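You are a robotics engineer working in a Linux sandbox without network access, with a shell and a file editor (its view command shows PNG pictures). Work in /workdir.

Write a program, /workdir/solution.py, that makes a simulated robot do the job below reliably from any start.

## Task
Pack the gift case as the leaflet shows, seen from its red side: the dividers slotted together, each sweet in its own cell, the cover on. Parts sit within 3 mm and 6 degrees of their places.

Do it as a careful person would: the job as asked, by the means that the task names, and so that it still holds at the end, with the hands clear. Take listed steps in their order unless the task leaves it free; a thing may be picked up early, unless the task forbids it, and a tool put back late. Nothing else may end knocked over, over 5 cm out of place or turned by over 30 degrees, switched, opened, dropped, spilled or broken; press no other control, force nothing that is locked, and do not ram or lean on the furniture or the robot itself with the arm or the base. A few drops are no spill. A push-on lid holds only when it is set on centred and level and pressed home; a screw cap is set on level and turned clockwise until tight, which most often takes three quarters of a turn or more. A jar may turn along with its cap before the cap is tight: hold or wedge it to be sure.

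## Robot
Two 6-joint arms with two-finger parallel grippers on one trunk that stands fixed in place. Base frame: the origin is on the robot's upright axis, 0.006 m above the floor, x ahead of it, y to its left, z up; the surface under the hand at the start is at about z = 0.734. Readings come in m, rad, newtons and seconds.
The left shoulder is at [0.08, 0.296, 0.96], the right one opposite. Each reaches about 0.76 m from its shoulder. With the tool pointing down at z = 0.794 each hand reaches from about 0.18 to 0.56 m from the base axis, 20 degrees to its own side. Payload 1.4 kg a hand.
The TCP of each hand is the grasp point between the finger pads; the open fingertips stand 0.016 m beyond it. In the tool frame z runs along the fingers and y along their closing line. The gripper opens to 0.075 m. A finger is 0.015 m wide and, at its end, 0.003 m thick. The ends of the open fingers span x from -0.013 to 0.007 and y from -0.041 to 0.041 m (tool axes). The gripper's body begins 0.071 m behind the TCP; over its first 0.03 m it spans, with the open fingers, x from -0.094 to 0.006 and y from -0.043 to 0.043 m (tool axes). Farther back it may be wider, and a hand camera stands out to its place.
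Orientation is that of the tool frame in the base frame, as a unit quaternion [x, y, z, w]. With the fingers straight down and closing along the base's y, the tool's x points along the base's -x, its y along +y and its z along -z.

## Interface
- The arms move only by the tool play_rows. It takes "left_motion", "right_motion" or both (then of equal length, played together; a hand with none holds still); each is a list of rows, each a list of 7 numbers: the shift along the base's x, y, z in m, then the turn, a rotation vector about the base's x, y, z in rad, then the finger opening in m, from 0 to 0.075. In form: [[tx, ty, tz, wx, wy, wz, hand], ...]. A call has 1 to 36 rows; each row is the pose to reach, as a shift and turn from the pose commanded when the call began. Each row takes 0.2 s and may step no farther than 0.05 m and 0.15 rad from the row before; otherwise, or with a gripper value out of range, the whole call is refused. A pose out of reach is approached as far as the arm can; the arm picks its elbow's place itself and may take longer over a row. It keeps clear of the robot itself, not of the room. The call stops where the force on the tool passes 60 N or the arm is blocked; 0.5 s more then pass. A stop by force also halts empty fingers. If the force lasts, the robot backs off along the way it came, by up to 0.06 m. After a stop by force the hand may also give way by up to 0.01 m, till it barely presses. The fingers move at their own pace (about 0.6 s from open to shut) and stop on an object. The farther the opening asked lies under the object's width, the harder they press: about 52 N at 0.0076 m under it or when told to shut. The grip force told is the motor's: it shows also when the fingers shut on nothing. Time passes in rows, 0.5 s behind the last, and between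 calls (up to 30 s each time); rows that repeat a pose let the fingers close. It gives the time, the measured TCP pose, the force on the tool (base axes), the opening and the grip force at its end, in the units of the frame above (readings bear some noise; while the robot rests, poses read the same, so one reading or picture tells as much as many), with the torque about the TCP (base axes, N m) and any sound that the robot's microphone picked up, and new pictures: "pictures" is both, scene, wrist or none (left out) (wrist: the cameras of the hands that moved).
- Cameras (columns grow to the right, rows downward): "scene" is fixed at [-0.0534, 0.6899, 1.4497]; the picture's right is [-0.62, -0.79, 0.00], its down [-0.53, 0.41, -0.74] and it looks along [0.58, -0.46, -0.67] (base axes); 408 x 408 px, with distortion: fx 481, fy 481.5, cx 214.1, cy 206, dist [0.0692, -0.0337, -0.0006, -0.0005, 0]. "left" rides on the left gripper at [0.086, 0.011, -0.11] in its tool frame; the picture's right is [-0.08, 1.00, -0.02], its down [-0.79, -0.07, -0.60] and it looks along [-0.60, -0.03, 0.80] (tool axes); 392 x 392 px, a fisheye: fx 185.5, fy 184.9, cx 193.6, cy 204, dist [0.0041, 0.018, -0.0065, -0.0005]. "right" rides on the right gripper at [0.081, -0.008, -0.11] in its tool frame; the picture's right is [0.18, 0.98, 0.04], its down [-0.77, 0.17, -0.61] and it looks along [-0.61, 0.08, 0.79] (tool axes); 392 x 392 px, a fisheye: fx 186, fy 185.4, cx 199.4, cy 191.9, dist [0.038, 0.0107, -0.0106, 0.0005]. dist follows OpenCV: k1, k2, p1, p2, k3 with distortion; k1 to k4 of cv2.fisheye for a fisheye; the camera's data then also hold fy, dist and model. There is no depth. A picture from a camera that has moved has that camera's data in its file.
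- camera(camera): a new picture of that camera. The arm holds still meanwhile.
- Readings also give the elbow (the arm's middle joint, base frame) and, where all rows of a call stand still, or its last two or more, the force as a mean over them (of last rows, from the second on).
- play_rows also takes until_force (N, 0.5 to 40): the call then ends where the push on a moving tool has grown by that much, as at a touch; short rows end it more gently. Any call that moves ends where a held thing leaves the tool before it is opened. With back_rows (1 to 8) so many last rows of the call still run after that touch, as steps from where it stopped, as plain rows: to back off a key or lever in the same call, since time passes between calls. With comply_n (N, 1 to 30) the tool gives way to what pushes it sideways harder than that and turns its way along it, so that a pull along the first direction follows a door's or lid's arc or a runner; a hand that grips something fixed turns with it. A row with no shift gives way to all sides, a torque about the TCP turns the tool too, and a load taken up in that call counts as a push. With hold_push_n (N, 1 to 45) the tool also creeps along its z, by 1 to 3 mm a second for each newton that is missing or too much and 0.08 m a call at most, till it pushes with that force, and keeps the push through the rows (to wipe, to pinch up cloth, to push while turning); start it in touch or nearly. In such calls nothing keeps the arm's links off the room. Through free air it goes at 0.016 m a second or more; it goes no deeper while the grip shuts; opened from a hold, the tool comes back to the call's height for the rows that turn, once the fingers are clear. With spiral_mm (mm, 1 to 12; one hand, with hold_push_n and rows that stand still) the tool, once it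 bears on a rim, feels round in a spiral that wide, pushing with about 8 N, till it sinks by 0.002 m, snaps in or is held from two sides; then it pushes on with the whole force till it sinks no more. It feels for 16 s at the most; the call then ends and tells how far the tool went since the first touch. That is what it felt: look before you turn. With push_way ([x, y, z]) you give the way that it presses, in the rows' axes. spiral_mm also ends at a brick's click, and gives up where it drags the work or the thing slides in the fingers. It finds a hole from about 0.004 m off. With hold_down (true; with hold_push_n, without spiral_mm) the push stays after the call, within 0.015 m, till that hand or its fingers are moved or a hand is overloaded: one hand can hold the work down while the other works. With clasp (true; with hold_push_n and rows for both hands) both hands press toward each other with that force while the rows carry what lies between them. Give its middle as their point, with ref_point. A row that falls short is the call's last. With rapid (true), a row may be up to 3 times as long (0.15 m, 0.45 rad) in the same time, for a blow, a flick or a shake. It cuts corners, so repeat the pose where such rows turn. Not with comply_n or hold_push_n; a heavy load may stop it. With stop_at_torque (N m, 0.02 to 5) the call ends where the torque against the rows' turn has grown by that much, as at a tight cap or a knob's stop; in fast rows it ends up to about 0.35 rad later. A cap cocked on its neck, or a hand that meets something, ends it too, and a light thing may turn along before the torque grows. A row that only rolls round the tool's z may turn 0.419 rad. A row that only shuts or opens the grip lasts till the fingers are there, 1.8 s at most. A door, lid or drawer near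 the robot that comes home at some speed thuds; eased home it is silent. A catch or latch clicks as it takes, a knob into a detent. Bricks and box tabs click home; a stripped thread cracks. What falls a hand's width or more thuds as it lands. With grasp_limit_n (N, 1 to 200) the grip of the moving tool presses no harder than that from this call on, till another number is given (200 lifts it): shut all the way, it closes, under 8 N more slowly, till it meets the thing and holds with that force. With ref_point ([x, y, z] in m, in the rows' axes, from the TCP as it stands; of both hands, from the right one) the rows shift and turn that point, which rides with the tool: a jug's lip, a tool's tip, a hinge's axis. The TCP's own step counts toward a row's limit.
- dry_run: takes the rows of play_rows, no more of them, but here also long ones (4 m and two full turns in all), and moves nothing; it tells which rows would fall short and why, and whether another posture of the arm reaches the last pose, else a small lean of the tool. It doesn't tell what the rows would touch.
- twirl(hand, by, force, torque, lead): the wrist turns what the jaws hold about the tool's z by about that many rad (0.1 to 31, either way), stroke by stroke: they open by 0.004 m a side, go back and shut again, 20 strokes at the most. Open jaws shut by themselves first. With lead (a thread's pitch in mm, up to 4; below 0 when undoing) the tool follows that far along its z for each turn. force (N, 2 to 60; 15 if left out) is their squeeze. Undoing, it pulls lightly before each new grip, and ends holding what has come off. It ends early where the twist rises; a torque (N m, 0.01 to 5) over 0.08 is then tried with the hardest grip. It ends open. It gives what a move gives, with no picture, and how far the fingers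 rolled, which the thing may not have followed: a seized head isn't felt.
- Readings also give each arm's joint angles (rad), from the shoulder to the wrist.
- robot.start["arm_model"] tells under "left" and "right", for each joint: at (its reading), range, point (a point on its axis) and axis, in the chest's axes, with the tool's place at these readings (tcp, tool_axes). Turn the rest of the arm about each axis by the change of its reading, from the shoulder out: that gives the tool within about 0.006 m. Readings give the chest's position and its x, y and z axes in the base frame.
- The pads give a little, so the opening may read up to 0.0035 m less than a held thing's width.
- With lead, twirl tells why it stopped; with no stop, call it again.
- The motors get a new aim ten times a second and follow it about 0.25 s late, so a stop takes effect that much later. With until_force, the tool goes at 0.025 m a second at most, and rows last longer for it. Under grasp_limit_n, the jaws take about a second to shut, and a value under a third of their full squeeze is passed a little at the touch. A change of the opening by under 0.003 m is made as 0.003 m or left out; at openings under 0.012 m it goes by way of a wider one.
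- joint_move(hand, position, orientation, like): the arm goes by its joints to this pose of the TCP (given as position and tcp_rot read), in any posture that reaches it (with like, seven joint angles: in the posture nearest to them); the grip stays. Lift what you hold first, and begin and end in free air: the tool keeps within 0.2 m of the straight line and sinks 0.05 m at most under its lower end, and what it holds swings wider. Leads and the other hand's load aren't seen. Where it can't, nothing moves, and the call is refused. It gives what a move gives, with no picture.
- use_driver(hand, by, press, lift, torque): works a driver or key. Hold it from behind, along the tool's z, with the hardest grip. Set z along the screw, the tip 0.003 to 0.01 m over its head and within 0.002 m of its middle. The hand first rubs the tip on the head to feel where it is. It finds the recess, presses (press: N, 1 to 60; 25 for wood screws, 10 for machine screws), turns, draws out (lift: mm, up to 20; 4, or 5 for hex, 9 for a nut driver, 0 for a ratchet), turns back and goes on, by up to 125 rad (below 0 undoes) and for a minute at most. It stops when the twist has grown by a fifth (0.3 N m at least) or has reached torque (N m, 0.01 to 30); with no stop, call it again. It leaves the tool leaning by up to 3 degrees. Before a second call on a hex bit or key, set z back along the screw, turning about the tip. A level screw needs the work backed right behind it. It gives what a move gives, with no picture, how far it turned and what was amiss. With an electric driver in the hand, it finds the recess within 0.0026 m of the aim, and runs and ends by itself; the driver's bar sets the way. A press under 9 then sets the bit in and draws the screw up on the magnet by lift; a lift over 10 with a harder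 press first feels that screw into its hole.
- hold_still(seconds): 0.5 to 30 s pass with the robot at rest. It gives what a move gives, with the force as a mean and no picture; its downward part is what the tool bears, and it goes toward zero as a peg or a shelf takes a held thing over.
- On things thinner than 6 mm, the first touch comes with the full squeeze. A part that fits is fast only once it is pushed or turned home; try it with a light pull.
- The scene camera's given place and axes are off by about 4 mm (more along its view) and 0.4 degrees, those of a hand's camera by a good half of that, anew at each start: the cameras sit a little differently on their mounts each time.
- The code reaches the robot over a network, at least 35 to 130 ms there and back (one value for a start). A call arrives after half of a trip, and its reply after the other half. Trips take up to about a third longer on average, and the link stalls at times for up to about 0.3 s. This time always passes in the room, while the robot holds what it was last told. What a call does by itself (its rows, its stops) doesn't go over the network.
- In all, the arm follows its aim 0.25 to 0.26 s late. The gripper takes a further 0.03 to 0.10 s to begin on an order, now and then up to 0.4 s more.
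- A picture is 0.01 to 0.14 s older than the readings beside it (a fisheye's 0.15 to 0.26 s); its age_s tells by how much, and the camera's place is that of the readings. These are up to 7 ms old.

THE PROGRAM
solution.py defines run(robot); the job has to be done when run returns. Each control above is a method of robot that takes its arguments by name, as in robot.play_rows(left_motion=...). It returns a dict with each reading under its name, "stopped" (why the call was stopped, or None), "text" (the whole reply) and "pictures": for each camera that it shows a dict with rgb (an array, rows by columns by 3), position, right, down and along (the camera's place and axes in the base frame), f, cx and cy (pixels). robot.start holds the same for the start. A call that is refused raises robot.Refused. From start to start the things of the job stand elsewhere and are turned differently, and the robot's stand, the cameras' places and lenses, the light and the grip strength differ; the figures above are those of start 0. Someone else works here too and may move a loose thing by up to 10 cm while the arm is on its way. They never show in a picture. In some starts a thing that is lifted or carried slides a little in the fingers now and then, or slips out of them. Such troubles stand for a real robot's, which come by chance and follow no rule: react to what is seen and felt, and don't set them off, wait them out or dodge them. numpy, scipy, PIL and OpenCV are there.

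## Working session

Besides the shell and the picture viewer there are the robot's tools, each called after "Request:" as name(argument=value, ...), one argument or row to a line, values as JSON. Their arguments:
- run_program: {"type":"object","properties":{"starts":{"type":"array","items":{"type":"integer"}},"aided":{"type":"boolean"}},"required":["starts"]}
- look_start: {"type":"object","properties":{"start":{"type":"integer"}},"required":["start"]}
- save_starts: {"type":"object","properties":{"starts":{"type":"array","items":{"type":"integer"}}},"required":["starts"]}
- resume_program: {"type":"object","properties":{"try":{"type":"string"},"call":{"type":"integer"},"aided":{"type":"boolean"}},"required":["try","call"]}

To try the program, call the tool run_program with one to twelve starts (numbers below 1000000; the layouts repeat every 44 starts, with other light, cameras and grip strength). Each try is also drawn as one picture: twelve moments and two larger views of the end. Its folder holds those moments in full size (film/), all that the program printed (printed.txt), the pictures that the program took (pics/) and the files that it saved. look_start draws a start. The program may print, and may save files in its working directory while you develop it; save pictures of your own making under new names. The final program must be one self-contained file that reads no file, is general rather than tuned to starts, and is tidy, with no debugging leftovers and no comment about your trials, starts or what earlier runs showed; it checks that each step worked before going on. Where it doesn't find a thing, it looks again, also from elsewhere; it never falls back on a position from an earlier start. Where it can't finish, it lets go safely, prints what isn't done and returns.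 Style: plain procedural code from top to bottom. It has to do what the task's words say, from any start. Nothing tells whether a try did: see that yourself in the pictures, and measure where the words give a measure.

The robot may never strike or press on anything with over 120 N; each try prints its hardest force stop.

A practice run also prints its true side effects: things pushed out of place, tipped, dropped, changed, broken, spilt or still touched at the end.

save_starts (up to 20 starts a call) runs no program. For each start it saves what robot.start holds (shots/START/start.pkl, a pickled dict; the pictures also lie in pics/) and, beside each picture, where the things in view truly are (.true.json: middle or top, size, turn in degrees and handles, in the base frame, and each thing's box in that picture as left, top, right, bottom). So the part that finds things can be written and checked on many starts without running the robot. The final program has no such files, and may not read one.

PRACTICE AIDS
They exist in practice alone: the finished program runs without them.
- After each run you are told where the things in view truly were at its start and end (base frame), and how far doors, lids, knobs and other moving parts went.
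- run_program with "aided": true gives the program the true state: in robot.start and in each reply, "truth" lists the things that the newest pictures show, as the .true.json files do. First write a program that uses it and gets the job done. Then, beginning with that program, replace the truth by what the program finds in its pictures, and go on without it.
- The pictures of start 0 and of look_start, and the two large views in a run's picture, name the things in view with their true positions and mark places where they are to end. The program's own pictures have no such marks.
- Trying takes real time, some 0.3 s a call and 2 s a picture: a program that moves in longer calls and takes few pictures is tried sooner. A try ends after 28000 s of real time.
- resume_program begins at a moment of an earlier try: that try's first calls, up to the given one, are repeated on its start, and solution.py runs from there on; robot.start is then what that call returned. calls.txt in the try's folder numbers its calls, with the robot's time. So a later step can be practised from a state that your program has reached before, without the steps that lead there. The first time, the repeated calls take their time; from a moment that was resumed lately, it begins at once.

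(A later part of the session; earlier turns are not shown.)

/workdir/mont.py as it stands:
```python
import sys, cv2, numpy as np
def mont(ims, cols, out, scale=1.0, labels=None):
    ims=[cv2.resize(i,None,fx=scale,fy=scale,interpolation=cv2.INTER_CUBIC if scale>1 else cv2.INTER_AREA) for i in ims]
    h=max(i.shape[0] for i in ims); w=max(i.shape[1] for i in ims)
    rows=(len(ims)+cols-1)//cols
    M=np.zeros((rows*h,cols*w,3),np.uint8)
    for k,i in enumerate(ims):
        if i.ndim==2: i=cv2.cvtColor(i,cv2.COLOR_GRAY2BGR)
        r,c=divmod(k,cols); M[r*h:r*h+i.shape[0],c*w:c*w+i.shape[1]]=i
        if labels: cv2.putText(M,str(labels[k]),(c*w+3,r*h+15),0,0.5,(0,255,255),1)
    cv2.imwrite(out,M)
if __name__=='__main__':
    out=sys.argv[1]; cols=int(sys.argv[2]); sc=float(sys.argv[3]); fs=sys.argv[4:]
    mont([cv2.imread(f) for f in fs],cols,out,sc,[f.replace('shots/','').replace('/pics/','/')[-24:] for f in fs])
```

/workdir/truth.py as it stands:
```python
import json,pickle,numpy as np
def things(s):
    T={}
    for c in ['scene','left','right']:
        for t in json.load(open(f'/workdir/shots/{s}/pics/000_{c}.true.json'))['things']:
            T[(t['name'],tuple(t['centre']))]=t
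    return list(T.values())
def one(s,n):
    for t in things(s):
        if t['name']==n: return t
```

View /workdir/v/a.png

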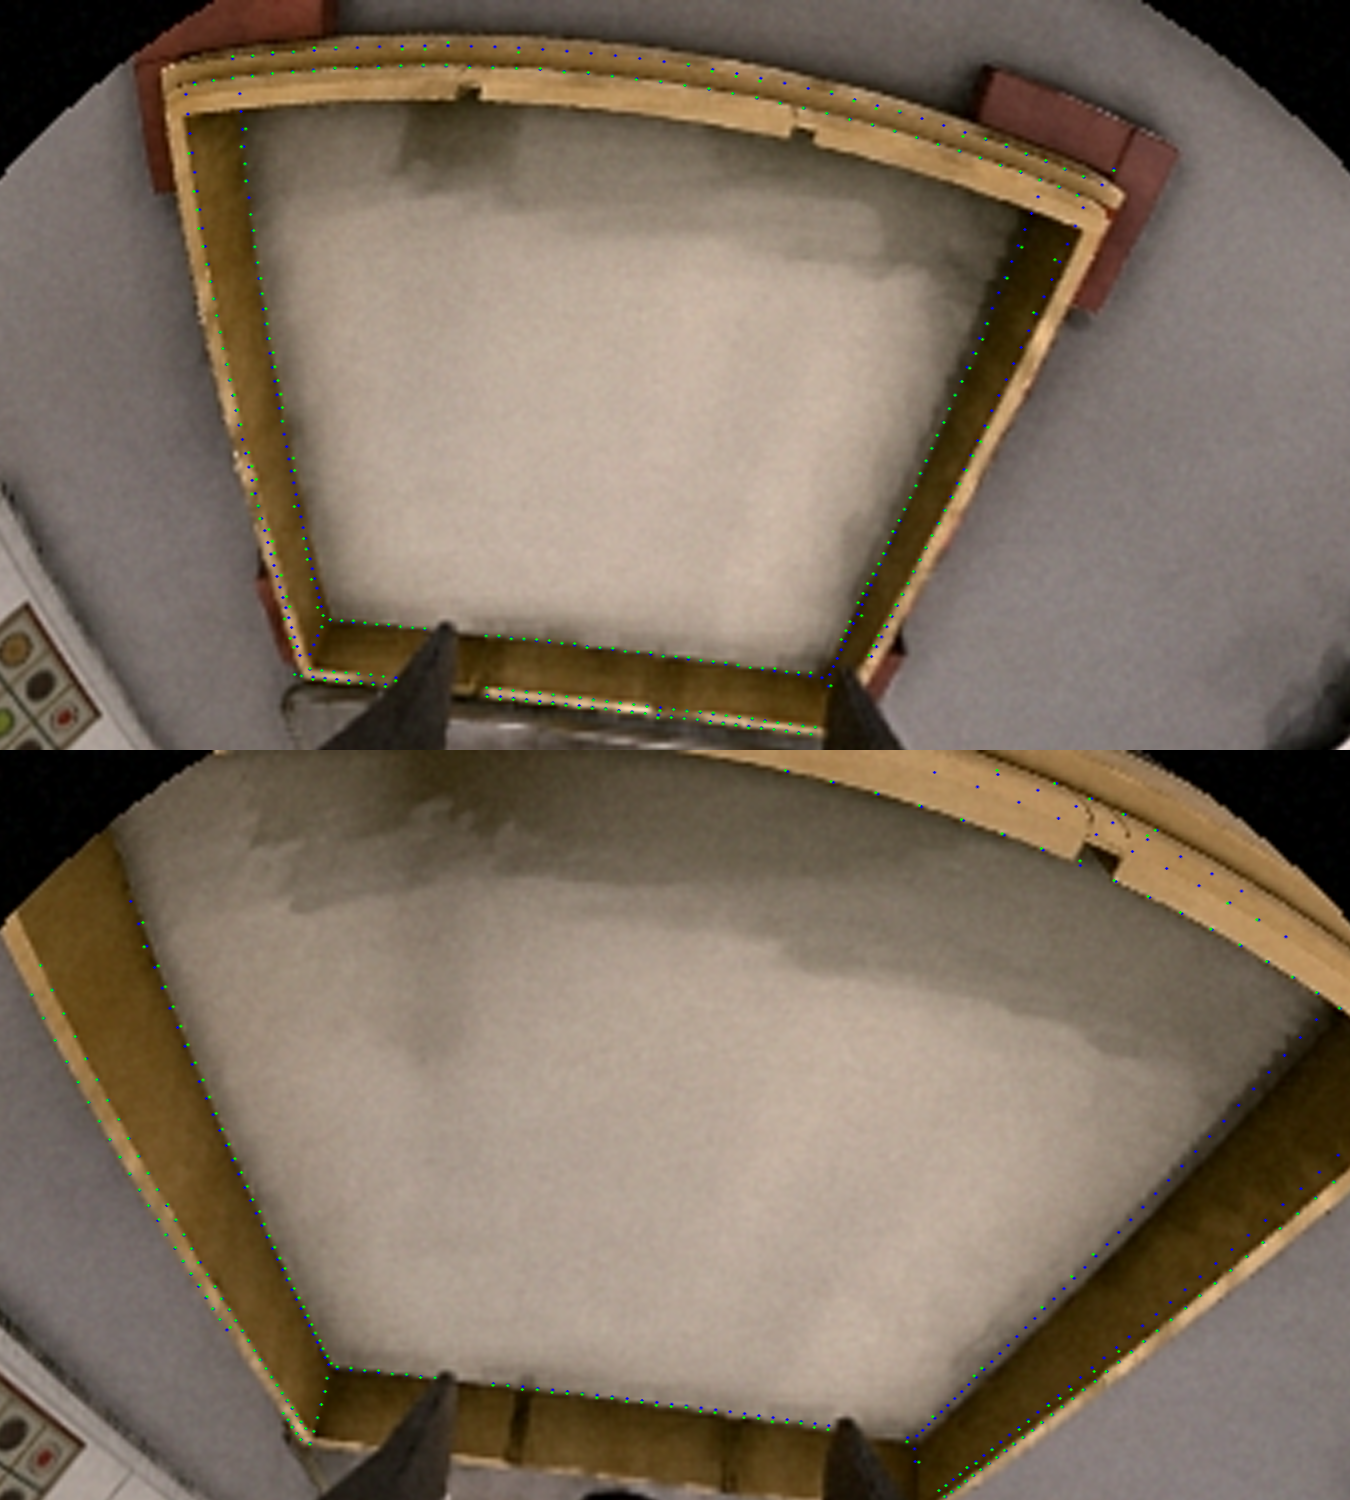

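```bash
cd /workdir && ls && cat src/00_head.py src/10_geometry.py src/20_models.py
```

```text
base0.py
cal.pkl
dev.py
kin.py
lib.py
mont.py
pics
runs
shots
solution.py
src
start0
t1.py
t2.py
t3.py
t4.py
truth.py
v
vis0.py
x.py
xbase.py
import cv2
import numpy as np
from scipy.optimize import least_squares
from scipy.spatial import ConvexHull
from scipy.spatial.transform import Rotation

# ---------------------------------------------------------------- rigid motions

MM = 0.001
DEG = np.pi / 180


def turn(v):
    return Rotation.from_rotvec(v).as_matrix()


def turn_vector(R):
    return Rotation.from_matrix(R).as_rotvec()


def pose(R=np.eye(3), p=(0, 0, 0)):
    R, p = np.asarray(R), np.asarray(p)
    T = np.zeros(np.broadcast_shapes(R.shape[:-2], p.shape[:-1]) + (4, 4))
    T[..., :3, :3], T[..., :3, 3], T[..., 3, 3] = R, p, 1
    return T


def shift(x=0.0, y=0.0, z=0.0):
    return pose(p=np.stack(np.broadcast_arrays(x, y, z), -1))


def spin(axis, angle):
    """The turn about the x, y or z axis; angle may be an array."""
    i, j = {"x": (1, 2), "y": (2, 0), "z": (0, 1)}[axis]
    T = np.tile(np.eye(4), np.shape(angle) + (1, 1))
    T[..., i, i] = T[..., j, j] = np.cos(angle)
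    T[..., j, i] = np.sin(angle)
    T[..., i, j] = -np.sin(angle)
    return T


def inverse(T):
    R = np.swapaxes(T[..., :3, :3], -1, -2)
    return pose(R, -(R @ T[..., :3, 3:])[..., 0])


def carry(T, X):
    return np.asarray(X) @ T[:3, :3].T + T[:3, 3]


def from_six(x):
    return pose(turn(x[3:6]), x[:3])


def to_six(T):
    return np.r_[T[:3, 3], turn_vector(T[:3, :3])]


def unit(v):
    return v / (np.linalg.norm(v, axis=-1, keepdims=True) + 1e-12)


def heading(T):
    return np.arctan2(T[1, 0], T[0, 0])


def wrap(angle, period=2 * np.pi):
    return (angle + period / 2) % period - period / 2


def pointing(yaw, pitch=0.0, lean=0.0):
    """The tool pointing down, its camera facing yaw, its fingers swung ahead by pitch and to the left by lean."""
    return spin("z", yaw) @ spin("x", lean) @ spin("y", np.pi - np.asarray(pitch))


# ---------------------------------------------------------------- cameras

def project(picture, X):
    k = picture["dist"]
    x, y, z = X[..., 0], X[..., 1], X[..., 2]
    if picture["model"] == "fisheye":
        r = np.hypot(x, y) + 1e-12
        t = np.arctan2(r, z)
        t2 = np.minimum(t * t, 2.2)
        s = t * (1 + t2 * (k[0] + t2 * (k[1] + t2 * (k[2] + t2 * k[3])))) / r
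        a, b = x * s, y * s
    else:
        x, y = x / np.maximum(z, MM), y / np.maximum(z, MM)
        r2 = np.minimum(x * x + y * y, 1)
        s = 1 + r2 * (k[0] + r2 * (k[1] + r2 * k[4]))
        a = x * s + 2 * k[2] * x * y + k[3] * (r2 + 2 * x * x)
        b = y * s + k[2] * (r2 + 2 * y * y) + 2 * k[3] * x * y
    return np.stack([picture["f"] * a + picture["cx"], picture["fy"] * b + picture["cy"]], -1)


def rays(picture, uv):
    """Unit directions, in the camera's axes, of the pixels of a hand's fisheye."""
    uv, k = np.asarray(uv, float), picture["dist"]
    a = (uv[..., 0] - picture["cx"]) / picture["f"]
    b = (uv[..., 1] - picture["cy"]) / picture["fy"]
    t = d = np.hypot(a, b) + 1e-12
    for _ in range(10):
        t2 = np.minimum(t * t, 2.2)
        t = d / (1 + t2 * (k[0] + t2 * (k[1] + t2 * (k[2] + t2 * k[3]))))
    return np.stack([a / d * np.sin(t), b / d * np.sin(t), np.cos(t)], -1)


def camera_pose(picture):
    U, _, V = np.linalg.svd(np.c_[picture["right"], picture["down"], picture["along"]])
    return pose(U @ V, picture["position"])


def sample(image, uv, method=cv2.INTER_LINEAR):
    if uv.size == 0:
        return np.zeros(uv.shape[:-1] + image.shape[2:], image.dtype)
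    grid = np.clip(uv, -9, 9999).reshape(len(uv), -1, 2).astype(np.float32)
    layers = image.reshape(image.shape[:2] + (-1,))
    values = [cv2.remap(layers[..., k], grid, None, method) for k in range(layers.shape[2])]
    return np.stack(values, -1).reshape(uv.shape[:-1] + image.shape[2:])


# ---------------------------------------------------------------- arm kinematics

def arm_links(start, hand):
    """Link lengths and joint limits, taken from the arm model."""
    model = start["arm_model"][hand]
    point, axis = np.array(model["point"]), np.array(model["axis"])
    tool = np.array(model["tool_axes"])
    wrist = point[5] + axis[5] * ((point[4] - point[5]) @ axis[5])
    upper, fore = point[3] - point[1], point[4] - point[3]
    limits = np.delete(np.array(model["range"]), 2, 0)
    return {
        "side": 1 if hand == "right" else -1,
        "root": np.r_[point[0, :2], start["chest position"][2] + point[1, 2]],
        "offset": np.linalg.norm((point[1] - point[0])[:2]),
        "upper": np.linalg.norm(upper),
        "fore": np.linalg.norm(fore),
        "crank": model["at"][3] - np.arccos(unit(upper) @ unit(fore)),
        "wrist": np.linalg.norm(wrist - point[4]),
        "tcp": tool @ (np.array(model["tcp"]) - wrist) * [1, 0, 1],
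        "low": limits[:, 0],
        "high": limits[:, 1],
    }


def tool_at(links, q):
    """Tool pose for joint angles (arrays of them too)."""
    q1, q2, q3, q4, q5, q6 = np.moveaxis(q, -1, 0)
    side = links["side"]
    angles = np.stack([q2, q2 + q3 - links["crank"], q2 + q3 + q4], -1)
    lengths = [links["upper"], links["fore"], links["wrist"]]
    return (shift(*links["root"]) @ spin("z", side * q1)
            @ shift(links["offset"] + np.sin(angles) @ lengths, 0, np.cos(angles) @ lengths)
            @ spin("y", angles[..., 2]) @ spin("x", side * (q5 - np.pi / 2)) @ spin("z", side * q6)
            @ shift(*links["tcp"]))


def joints_for(links, T):
    """Joint angles for tool poses, and the room (in m; 0.2 m to a radian) that is left to the nearest limit."""
    side = links["side"]
    wrist = T[..., :3, 3] - T[..., :3, :3] @ links["tcp"] - links["root"]
    azimuth = np.arctan2(wrist[..., 1], wrist[..., 0])
    R = spin("z", -azimuth) @ T
    pitch = np.arctan2(R[..., 0, 2], R[..., 2, 2]) % (2 * np.pi)
    q5 = np.pi / 2 - side * np.arcsin(np.clip(R[..., 1, 2], -1, 1))
    q6 = side * np.arctan2(R[..., 1, 0], R[..., 1, 1])
    out = np.hypot(wrist[..., 0], wrist[..., 1]) - links["offset"] - links["wrist"] * np.sin(pitch)
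    up = wrist[..., 2] - links["wrist"] * np.cos(pitch)
    a, b, span = links["upper"], links["fore"], np.hypot(out, up)
    bend = np.arccos(np.clip((span ** 2 - a * a - b * b) / (2 * a * b), -1, 1))
    q2 = np.arctan2(out, up) - np.arctan2(b * np.sin(bend), a + b * np.cos(bend))
    q3 = bend + links["crank"]
    q = np.stack([side * azimuth, q2, q3, pitch - q2 - q3, q5, q6], -1)
    room = 0.2 * np.minimum(q - links["low"], links["high"] - q).min(-1)
    return q, np.minimum(room, a + b - span)


# ---------------------------------------------------------------- shapes of the parts (mm, at size 1)

TABLE, WOOD, LINING, RED, GREEN, GOLD, RACK, BLOCK, OTHER = range(9)

# Hue of each material against a grey table, as log(red / green) and log(blue / green).
HUES = np.array([[0, 0], [0.23, -0.42], [0.04, -0.07], [0.9, -0.3], [-0.9, -0.3],
                 [0.25, -1.3], [0.4, -0.55], [0.55, -0.1], [0, 0]])

CASE_INNER, CASE_OUTER, CASE_FLOOR, CASE_STEP, CASE_TOP = 82.9, 92.0, 5.8, 18.3, 27.1
CELL = 56.2
DIVIDER_LENGTH = {GREEN: 169.5, GOLD: 164.0}
DIVIDER_HEIGHT, DIVIDER_THICKNESS, NOTCH = 20.2, 3.0, 4.0
RACK_SIZE, RACK_SLOTS, RACK_SEAT = (112.5, 201.0, 12.0), (-45.2, -15.1, 15.1, 45.2), 6.0


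def box(x, y, z):
    return np.array([[a, b, c] for a in x for b in y for c in z], float)


def make_model(solids, size=1.0, spacing=4.0):
    """Bounding planes and edge points of convex solids, each given as its corners and its material."""
    planes, points, tangents = [], [], []
    for corners, material in solids:
        sides = np.unique(ConvexHull(corners).equations.round(5), axis=0)
        planes.append(sides * [1, 1, 1, size * MM])
        touches = (np.abs(corners @ sides[:, :3].T + sides[:, 3]) < 0.01).astype(int)
        for i, j in zip(*np.nonzero(np.triu(touches @ touches.T >= 2, 1))):
            edge = corners[j] - corners[i]
            count = max(1, round(np.linalg.norm(edge) / spacing)) if material != OTHER else 0
            points.append(corners[i] + (np.arange(count)[:, None] + 0.5) / max(count, 1) * edge)
            tangents.append(np.tile(unit(edge), (count, 1)))
    most = max(map(len, planes))
    points, first = np.unique(np.concatenate(points).round(3), axis=0, return_index=True)
    return {"planes": np.array([np.resize(p, (most, 4)) for p in planes]),
            "materials": np.array([material for _, material in solids]),
            "points": points * size * MM, "tangents": np.concatenate(tangents)[first]}


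def placed(solids, T):
    """The solids moved by a pose whose shift is in mm."""
    return [(carry(T, corners), material) for corners, material in solids]


def mitred_walls(profile, materials):
    wall = np.array([[-r, s * r, z] for r, z in profile for s in (1, -1)], float)
    return [(carry(spin("z", k * np.pi / 2), wall), material) for k, material in enumerate(materials)]


def case_solids():
    """The case and the corner blocks that hold it: the origin is on the table, x points away from the red side."""
    rim = [(CASE_INNER, 3), (CASE_INNER, CASE_TOP), (86.6, CASE_TOP), (88, 25.1), (88, 3)]
    step = [(r, z) for r in (88, CASE_OUTER) for z in (CASE_FLOOR, CASE_STEP)]
    foot = [(r, z) for r in (88, CASE_OUTER) for z in (0, CASE_FLOOR)]
    solids = mitred_walls(rim, [WOOD] * 4) + mitred_walls(step, [RED] + [WOOD] * 3) + mitred_walls(foot, [WOOD] * 4)
    solids.append((box((-CASE_INNER, CASE_INNER), (-CASE_INNER, CASE_INNER), (0, CASE_FLOOR)), LINING))
    block = [(box((64, 106), (92, 106), (0, 10)), OTHER), (box((92, 106), (64, 106), (0, 10)), OTHER)]
    return solids + [solid for k in range(4) for solid in placed(block, spin("z", k * np.pi / 2))]


def divider_solids(material):
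    """A divider along x, its origin in the middle of its lower edge; green is notched above, gold below."""
    end, half, thick = DIVIDER_LENGTH[material] / 2, DIVIDER_HEIGHT / 2, (-DIVIDER_THICKNESS / 2, DIVIDER_THICKNESS / 2)
    whole, notched = ((0, half), (half, 2 * half)) if material == GREEN else ((half, 2 * half), (0, half))
    near, far = (CELL - NOTCH) / 2, (CELL + NOTCH) / 2
    pieces = [box(x, thick, notched) for x in ((-end, -far), (-near, near), (far, end))]
    return [(corners, material) for corners in pieces + [box((-end, end), thick, whole)]]


def rack_solids():
    x, y, z = RACK_SIZE
    return [(box((-x / 2, x / 2), (-y / 2, y / 2), (0, z)), RACK)]


def hand_solids(opening):
    """Corners of the fingers and the gripper's body in tool axes (m)."""
    tip = [[6, 0, 16], [6, 3, 16], [-7, 0, 16], [-7, 3, 16]]
    waist = [[6, 1.5, -15], [6, 8, -15], [-36, 1.5, -15], [-36, 8, -15]]
    root = [[6, 4, -69], [6, 24, -49], [6, 24, -69], [-60, 3, -39], [-60, 18, -39], [-60, 4, -69], [-60, 24, -69]]
    finger = [np.array(tip + waist), np.array(waist + root), box((-95, -60), (4, 24), (-69, -48))]
    solids = [(part * MM + [0, opening / 2, 0]) * [1, s, 1] for part in finger for s in (1, -1)]
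    return solids + [box((-95, 6), (-50, 50), (-90, -63)) * MM, box((-75, -14), (-33, 33), (-190, -90)) * MM]
```

```bash
cd /workdir && cat src/30_edges.py dev.py xbase.py x.py
```

```text
# ---------------------------------------------------------------- fitting shapes to the edges in a picture

def prepare(picture, mount=None, opening=0.075):
    """Adds hue, brightness and a mask of the pixels that neither the lens rim nor the hand takes up."""
    view = dict(picture, image=picture["rgb"].astype(np.float32))
    height, width = view["image"].shape[:2]
    hidden = np.zeros((height, width), np.uint8)
    hidden[[0, -1]] = hidden[:, [0, -1]] = 1
    if mount is not None:
        v, u = np.mgrid[:height, :width]
        hidden[np.hypot(u - view["cx"], v - view["cy"]) > LENS_RIM * view["f"]] = 1
        for corners in hand_solids(opening):
            paint(hidden, view, carry(inverse(mount), corners))
    view["free"] = (cv2.dilate(hidden, cv2.getStructuringElement(cv2.MORPH_ELLIPSE, (7, 7))) == 0).astype(np.float32)
    logs = np.log(cv2.GaussianBlur(view["image"], (0, 0), 0.6) + 8)
    hue = logs[..., [0, 2]] - logs[..., [1]]
    plain = hue[(view["free"] > 0) & (logs[..., 1] > 3.7) & (logs.max(2) < 5.5) & (np.abs(hue).max(2) < 0.45)]
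    grey = np.median(plain, 0) if len(plain) else np.zeros(2)
    for reach in (0.12, 0.07, 0.05):
        near = plain[np.linalg.norm(plain - grey, axis=1) < reach]
        grey = np.median(near, 0) if len(near) else grey
    view["hue"], view["light"] = (hue - grey).astype(np.float32), logs.mean(2)
    return view


LENS_RIM = 1.1


def paint(mask, view, corners):
    """Fills the outline of a convex solid, given by its corners in the camera's axes."""
    share = np.linspace(0, 0.5, 4)[:, None, None, None]
    points = (corners[:, None] * (1 - share) + corners[None] * share).reshape(-1, 3)
    outline = cv2.convexHull(project(view, points).astype(np.float32))
    cv2.fillConvexPoly(mask, outline.round().astype(np.int32), 1)


def cast(model, origin, directions):
    """For each ray: how far along it the model is hit, on which material and on which face."""
    planes = model["planes"]
    depth = -(planes[..., :3] @ origin + planes[..., 3])
    slope = (directions @ planes[..., :3].reshape(-1, 3).T).reshape(len(directions), *depth.shape) + 1e-15
    t = depth / slope
    entering = np.where(slope < 0, t, -np.inf)
    enter, leave = entering.max(2), np.where(slope > 0, t, np.inf).min(2)
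    enter = np.where((enter < leave) & (enter > 0), enter, np.inf)
    ray, which = np.arange(len(directions)), enter.argmin(1)
    hit = np.isfinite(enter[ray, which])
    material = np.where(hit, model["materials"][which], TABLE)
    face = planes[which, entering[ray, which].argmax(1)] @ [1.3, 3.1, 7.7, 1000.0]
    return enter[ray, which], material, np.where(hit, face + 1000 * material, 0)


def visible_edges(view, model, T, apart=1.5):
    """The edge points of a model, at pose T in the camera's axes, that show in the picture."""
    eye = inverse(T)[:3, 3]
    X, tangents = model["points"], model["tangents"]
    keep = sample(view["free"], project(view, carry(T, X))) > 0.99
    keep[keep] = cast(model, eye, X[keep] - eye)[0] > 0.9995
    X, tangents = X[keep], tangents[keep]
    sight = X - eye
    pixel = unit(np.cross(sight, tangents)) * np.linalg.norm(sight, axis=1, keepdims=True) / view["f"]
    _, materials, faces = zip(*[cast(model, eye, sight + k * pixel) for k in (-apart, -0.05, 0.05, apart)])
    same = np.abs(np.diff(faces, axis=0)) < 0.01
    uv = project(view, carry(T, X))
    along = unit(project(view, carry(T, X + 0.1 * MM * tangents)) - uv)
    normal = along[:, ::-1] * [-1, 1]
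    normal *= np.sign(((project(view, carry(T, X + pixel)) - uv) * normal).sum(1, keepdims=True))
    edges = {"points": X, "normal": normal, "behind": materials[1], "ahead": materials[2], "alone": same[0] & same[2]}
    return chosen(edges, ~same[1] & (materials[1] != OTHER) & (materials[2] != OTHER))


def chosen(edges, keep):
    return {key: value[keep] for key, value in edges.items()}


def profiles(image, uv, normal, offsets):
    along = normal[:, None, ::-1] * [-1, 1]
    line = uv[:, None] + offsets[:, None] * normal[:, None]
    return sum(sample(image, line + k * along, cv2.INTER_CUBIC) for k in (-1, 0, 1)) / 3


def peaks(offsets, scores, spread):
    """Place and height of the best local maximum of each row, nearer ones preferred."""
    a, b, c = scores[:, :-2], scores[:, 1:-1], scores[:, 2:]
    height = np.where((b >= a) & (b > c), b, 0)
    row, k = np.arange(len(scores)), (height * np.exp(-0.5 * (offsets[1:-1] / spread) ** 2)).argmax(1)
    a, b, c = a[row, k], b[row, k], c[row, k]
    between = np.clip(0.5 * (a - c) / np.minimum(a - 2 * b + c, -1e-9), -1, 1)
    return offsets[k + 1] + (offsets[1] - offsets[0]) * between, height[row, k]


def hue_edges(view, edges, T, reach):
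    """Looks along each edge's normal for the change from one material's hue to the other's."""
    edges = chosen(edges, np.linalg.norm(HUES[edges["ahead"]] - HUES[edges["behind"]], axis=1) > 0.3)
    uv = project(view, carry(T, edges["points"]))
    offsets = np.arange(-reach - 1.5, reach + 1.6, 0.5)
    hue = profiles(view["hue"], uv, edges["normal"], offsets)
    start, change = HUES[edges["behind"]][:, None], (HUES[edges["ahead"]] - HUES[edges["behind"]])[:, None]
    share = np.clip(((hue - start) * change).sum(2) / (change ** 2).sum(2), -0.3, 1.4)
    fits = np.exp(-((hue - start - share[..., None] * change) ** 2).sum(2) / 0.6)
    free = sample(view["free"], uv[:, None] + offsets[3:-3, None] * edges["normal"][:, None])
    rise = (share[:, 6:] + share[:, 4:-2] - share[:, 2:-4] - share[:, :-6]) / 2
    colour = profiles(view["image"], uv, edges["normal"], offsets)
    step = np.linalg.norm(colour[:, 4:-2] - colour[:, 2:-4], axis=2)
    found, strength = peaks(offsets[3:-3], rise * fits[:, 3:-3] * free * np.sqrt(step / 20), reach)
    return dict(edges, found=uv + found[:, None] * edges["normal"], trust=np.clip(strength / 0.25 - 0.3, 0, 1))


def sharp_edges(view, edges, T, reach):
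    """Finds the steepest change of colour next to each edge that has no other edge close by."""
    edges = chosen(edges, edges["alone"])
    uv = project(view, carry(T, edges["points"]))
    offsets = np.arange(-reach - 0.75, reach + 0.8, 0.25)
    colour = profiles(view["image"], uv, edges["normal"], offsets)
    found, strength = peaks(offsets[3:-3], np.linalg.norm(colour[:, 6:] - colour[:, :-6], axis=2), 2 * reach)
    return dict(edges, found=uv + found[:, None] * edges["normal"],
                trust=np.clip(strength / (10 + 0.25 * colour.mean((1, 2))) - 0.25, 0, 1) ** 2)


def solve_pose(view, edges, T, expected, stiffness, noise):
    """Robust fit of a pose to found edges, held to the expected pose by a 6 x 6 weight in the model's axes."""
    edges = chosen(edges, edges["trust"] > 0)
    X, normal = edges["points"], edges["normal"]
    for _ in range(5):
        P = carry(T, X)
        uv = project(view, P)
        miss = ((uv - edges["found"]) * normal).sum(1)
        slope = np.stack([((project(view, P + 1e-5 * T[:3, k]) - uv) * normal).sum(1) for k in range(3)], 1) / 1e-5
        J = np.c_[slope, np.cross(X, slope)]
        weight = 0.15 * edges["trust"] / (noise ** 2 + miss ** 2) / (1 + (miss / (4 * noise)) ** 2)
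        information = J.T @ (J * weight[:, None])
        pull = J.T @ (weight * miss) + stiffness @ to_six(inverse(expected) @ T)
        T = T @ from_six(-np.linalg.solve(information + stiffness, pull))
    return T, information, miss


def leeway(shift_by, turn_by, about=(0, 0, 0)):
    """The weight for a pose that may be off by so much shift, and so much turn about the given point."""
    A = np.eye(6)
    A[:3, 3:] = np.cross(np.eye(3), about).T
    A /= np.r_[np.ones(3) * shift_by, np.ones(3) * turn_by][:, None]
    return A.T @ A


def fit_pose(view, model, expected, stiffness, reach):
    """The model's pose in the camera's axes, how well it is fixed, and the share of its edges that were found."""
    T = expected
    while reach > 2.5:
        edges = visible_edges(view, model, T)
        for _ in range(2):
            T = solve_pose(view, hue_edges(view, edges, T, round(reach)), T, expected, stiffness, reach / 5)[0]
            reach *= 0.72
    for reaches in ((2.0, 1.5), (1.5, 1.25)):
        edges = visible_edges(view, model, T)
        for reach in reaches:
            found = sharp_edges(view, edges, T, reach)
            T, information, miss = solve_pose(view, found, T, expected, stiffness, reach / 5)
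    outline = hue_edges(view, edges, T, 4)
    off = ((project(view, carry(T, outline["points"])) - outline["found"]) * outline["normal"]).sum(1)
    share = np.sum((outline["trust"] > 0) & (np.abs(off) < 1.3)) / (len(off) + 5)
    return {"pose": T, "information": information, "share": share, "edges": found, "miss": miss}


import glob,pickle,sys,time
for f in sorted(glob.glob('/workdir/src/[0-9]*.py')): exec(compile(open(f).read(),f,'exec'))
from mont import mont
from vis0 import draw
import truth as TR
np.set_printoptions(precision=3,suppress=True,linewidth=200)
def rd(r,h): return pose(Rotation.from_quat(r[h+'_tcp_rot']).as_matrix(),r[h+'_position'])
def six(T):
    x=to_six(T); return np.r_[x[:3]*1000,np.degrees(x[3:])].round(2)
SC=[0.9571,0.9341,0.9761,0.9617,1.0319,1.069,1.0237,1.0637,0.9329,1.0431,0.9376,1.0615,1.0421,1.0503,0.9457,1.0236,0.9888,0.9281,0.9271,1.0584,0.9296,1.069,1.0428,0.9534,1.0373,0.9841,0.9406,0.9434,0.9816,0.9608,0.9764,1.0319,0.9728,1.032,1.0468,0.9279,0.969,1.0434,1.056,0.9691,1.0299,0.9483,1.0616,0.9457]
def true_pose(t): return shift(t['centre'][0],t['centre'][1],t['foot_top_z'][0])@spin('z',(t['yaw']+90)*DEG)
def overlay(view,fit,sc=2):
    e=fit['edges']; return draw(view,[project(view,carry(fit['pose'],e['points'])),e['found'][(e['trust']>0.1)]],sc)
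def point_jac(builder,g,size,spacing=4.0):
    "model and d points / d g (by nearest neighbour on a small change)"
    from scipy.spatial import cKDTree
    m=make_model(builder(g),size,spacing); J=[]
    for k in range(len(g)):
        h=np.array(g,float); h[k]+=0.03
        P=make_model(builder(h),size,spacing)['points']; d,i=cKDTree(P).query(m['points'])
        J.append(np.where(d[:,None]<1e-4,(P[i]-m['points'])/0.03,0))
    return m,np.stack(J,-1),cKDTree(m['points'])
def bundle(builder,g,sig,views,reaches=(2.5,2,1.5,1.5,1.25),spacing=4.0):
    "views: list of [view,T,size]"
    g=np.array(g,float); g0=g.copy(); n=len(g)
    for reach in reaches:
        cache={}; H=np.diag(1/np.array(sig,float)**2); b=H@(g-g0); allm=[]
        for V in views:
            v,T,size=V
            if size not in cache: cache[size]=point_jac(builder,g,size,spacing)
            m,JG,tree=cache[size]
            e=sharp_edges(v,visible_edges(v,m,T),T,reach); st=leeway(0.01,0.1)
            T,_,_=solve_pose(v,e,T,T,st,reach/5); V[1]=T; e=chosen(e,(e['trust']>0.1))
            X=e['points'];P=carry(T,X);uv=project(v,P);nn=e['normal'];miss=((uv-e['found'])*nn).sum(1)
            sl=np.stack([((project(v,P+1e-5*T[:3,k])-uv)*nn).sum(1) for k in range(3)],1)/1e-5
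            J=np.c_[np.einsum('ni,nig->ng',sl,JG[tree.query(X)[1]]),sl,np.cross(X,sl)]; w=0.15*e['trust']/((reach/5)**2+miss**2)
            A=J.T@(J*w[:,None]); c=J.T@(w*miss); K=A[:n,n:]@np.linalg.inv(A[n:,n:]+st)
            H+=A[:n,:n]-K@A[n:,:n]; b+=c[:n]-K@c[n:]; allm.append(miss)
        g-=1.3*np.linalg.solve(H,b)
    print(g.round(2),np.median(abs(np.concatenate(allm))).round(3),"sd",np.sqrt(np.diag(np.linalg.inv(H))).round(2))
    return g
def load_views(run,h=None):
    S,LOG=pickle.load(open(f'/workdir/runs/{run}/log.pkl','rb')); out=[]
    for l in LOG:
        if l[1]=='scene' or (h and l[1]!=h): continue
        p=l[2]['pictures'][l[1]]; M=inverse(rd(l[3],l[1]))@camera_pose(p)
        v=prepare(p,M,l[3][l[1]+'_grip_width']); v.update(M=M,C=camera_pose(p),hand=l[1],log=l); out.append(v)
    return out
def rectify(v,T,o,a,b,w,h,px):
    "plane o + a*u + b*v in model axes, mm"
    uu,vv=np.meshgrid(np.arange(-w*px,w*px+1)/px,np.arange(-h*px,h*px+1)/px)
    X=(np.array(o)+uu[...,None]*a+vv[...,None]*np.array(b))*MM
    return np.ascontiguousarray(sample(v['rgb'],project(v,carry(T,X)),cv2.INTER_CUBIC)[...,::-1])
import pickle
np.set_printoptions(precision=4,suppress=True,linewidth=200)
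G={};LOG=[]
def rd(r,h): return pose(Rotation.from_quat(r[h+'_tcp_rot']).as_matrix(),r[h+'_position'])
def init(robot):
    G['r']=robot; G['last']=robot.start
    for h in ['left','right']:
        G[h]=[rd(robot.start,h),0.075]; G[h+'L']=arm_links(robot.start,h)
def truth(n,r=None):
    return [t for t in (r or G['r'].start)['truth'] if t['name']==n]
def move(h,T=None,w=None,step=0.03,hold=0,joint=False,**kw):
    T0,w0=G[h]; T=T0 if T is None else T; w=w0 if w is None else w; L=G[h+'L']
    d=T[:3,3]-T0[:3,3]; a=turn_vector(T[:3,:3]@T0[:3,:3].T)
    n=int(min(36-hold,max(1,np.ceil(np.linalg.norm(d)/step),np.ceil(np.linalg.norm(a)/0.12))))
    u=np.arange(1,n+1)[:,None]/n
    P=pose(turn(u*a)@T0[:3,:3],T0[:3,3]+u*d)
    if joint or joints_for(L,P)[1].min()<0.001:
        q0,q1=joints_for(L,T0)[0],joints_for(L,T)[0]
        n=int(min(36-hold,np.ceil(np.linalg.norm(q1-q0)/0.075)))+0; n=max(n,1); u=np.arange(1,n+1)[:,None]/n
        P=tool_at(L,q0+u*(q1-q0))
    rows=[[*map(float,p[:3,3]-T0[:3,3]),*map(float,turn_vector(p[:3,:3]@T0[:3,:3].T)),w] for p in P]
    rows+=[rows[-1]]*hold
    r=G['r'].play_rows(**{h+'_motion':rows},**kw)
    G['last']=r; G[h]=[T,w]
    if r['stopped']: print('stopped',r['stopped'])
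    return r
def pic(c,tag=''):
    r=G['r'].camera(camera=c)
    LOG.append((tag,c,r,{k:v for k,v in G['last'].items() if k!='pictures'},G[c][0] if c!='scene' else None))
    return r
def save():
    pickle.dump((G['r'].start,LOG),open('log.pkl','wb'))
def run(robot):
    init(robot)
    rng=np.random.default_rng(1)
    park={'left':shift(0.25,0.45,0.98)@pointing(0.5),'right':shift(0.25,-0.45,0.98)@pointing(-0.5)}
    move('left',park['left'],joint=True)
    move('right',shift(0.42,0,0.95)@pointing(0,0.1),joint=True)
    c=truth('gift case')+truth('gift case',pic('right'))
    c=np.array(c[0]['centre']) if c else np.array([0.52,0.02,0.75])
    print(c)
    for h in ['right','left']:
        L=G[h+'L']; n=0
        while n<24:
            yaw=rng.uniform(-1.9,1.9); pitch=rng.uniform(-0.5,0.7); lean=rng.uniform(-0.3,0.3)
            T=shift(*(c+[rng.uniform(-0.22,0.08),rng.uniform(-0.2,0.2),rng.uniform(0.07,0.16)]))@pointing(yaw,pitch,lean)
            q,room=joints_for(L,T)
            if room<0.01 or np.linalg.norm(q-joints_for(L,G[h][0])[0])>2.2: continue
            cam=T@shift(0.083,0,-0.11)@spin('y',-0.64)
            v=unit(carry(inverse(cam),c))
            if v[0]<0.15 or v[2]<0.8 or np.linalg.norm(cam[:3,3]-c)>0.28 or unit(cam[:3,3]-c)[2]<0.6: continue
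            q0=joints_for(L,G[h][0])[0]
            if tool_at(L,q0+np.linspace(0,1,20)[:,None]*(q-q0))[:,2,3].min()<c[2]+0.065: continue
            move(h,T,joint=True,hold=1); pic(h); n+=1
        move(h,shift(0,0,0.04)@G[h][0] if joints_for(L,shift(0,0,0.04)@G[h][0])[1]>0.002 else None)
        move(h,park[h],joint=True)
    pic('scene')
    save()
```

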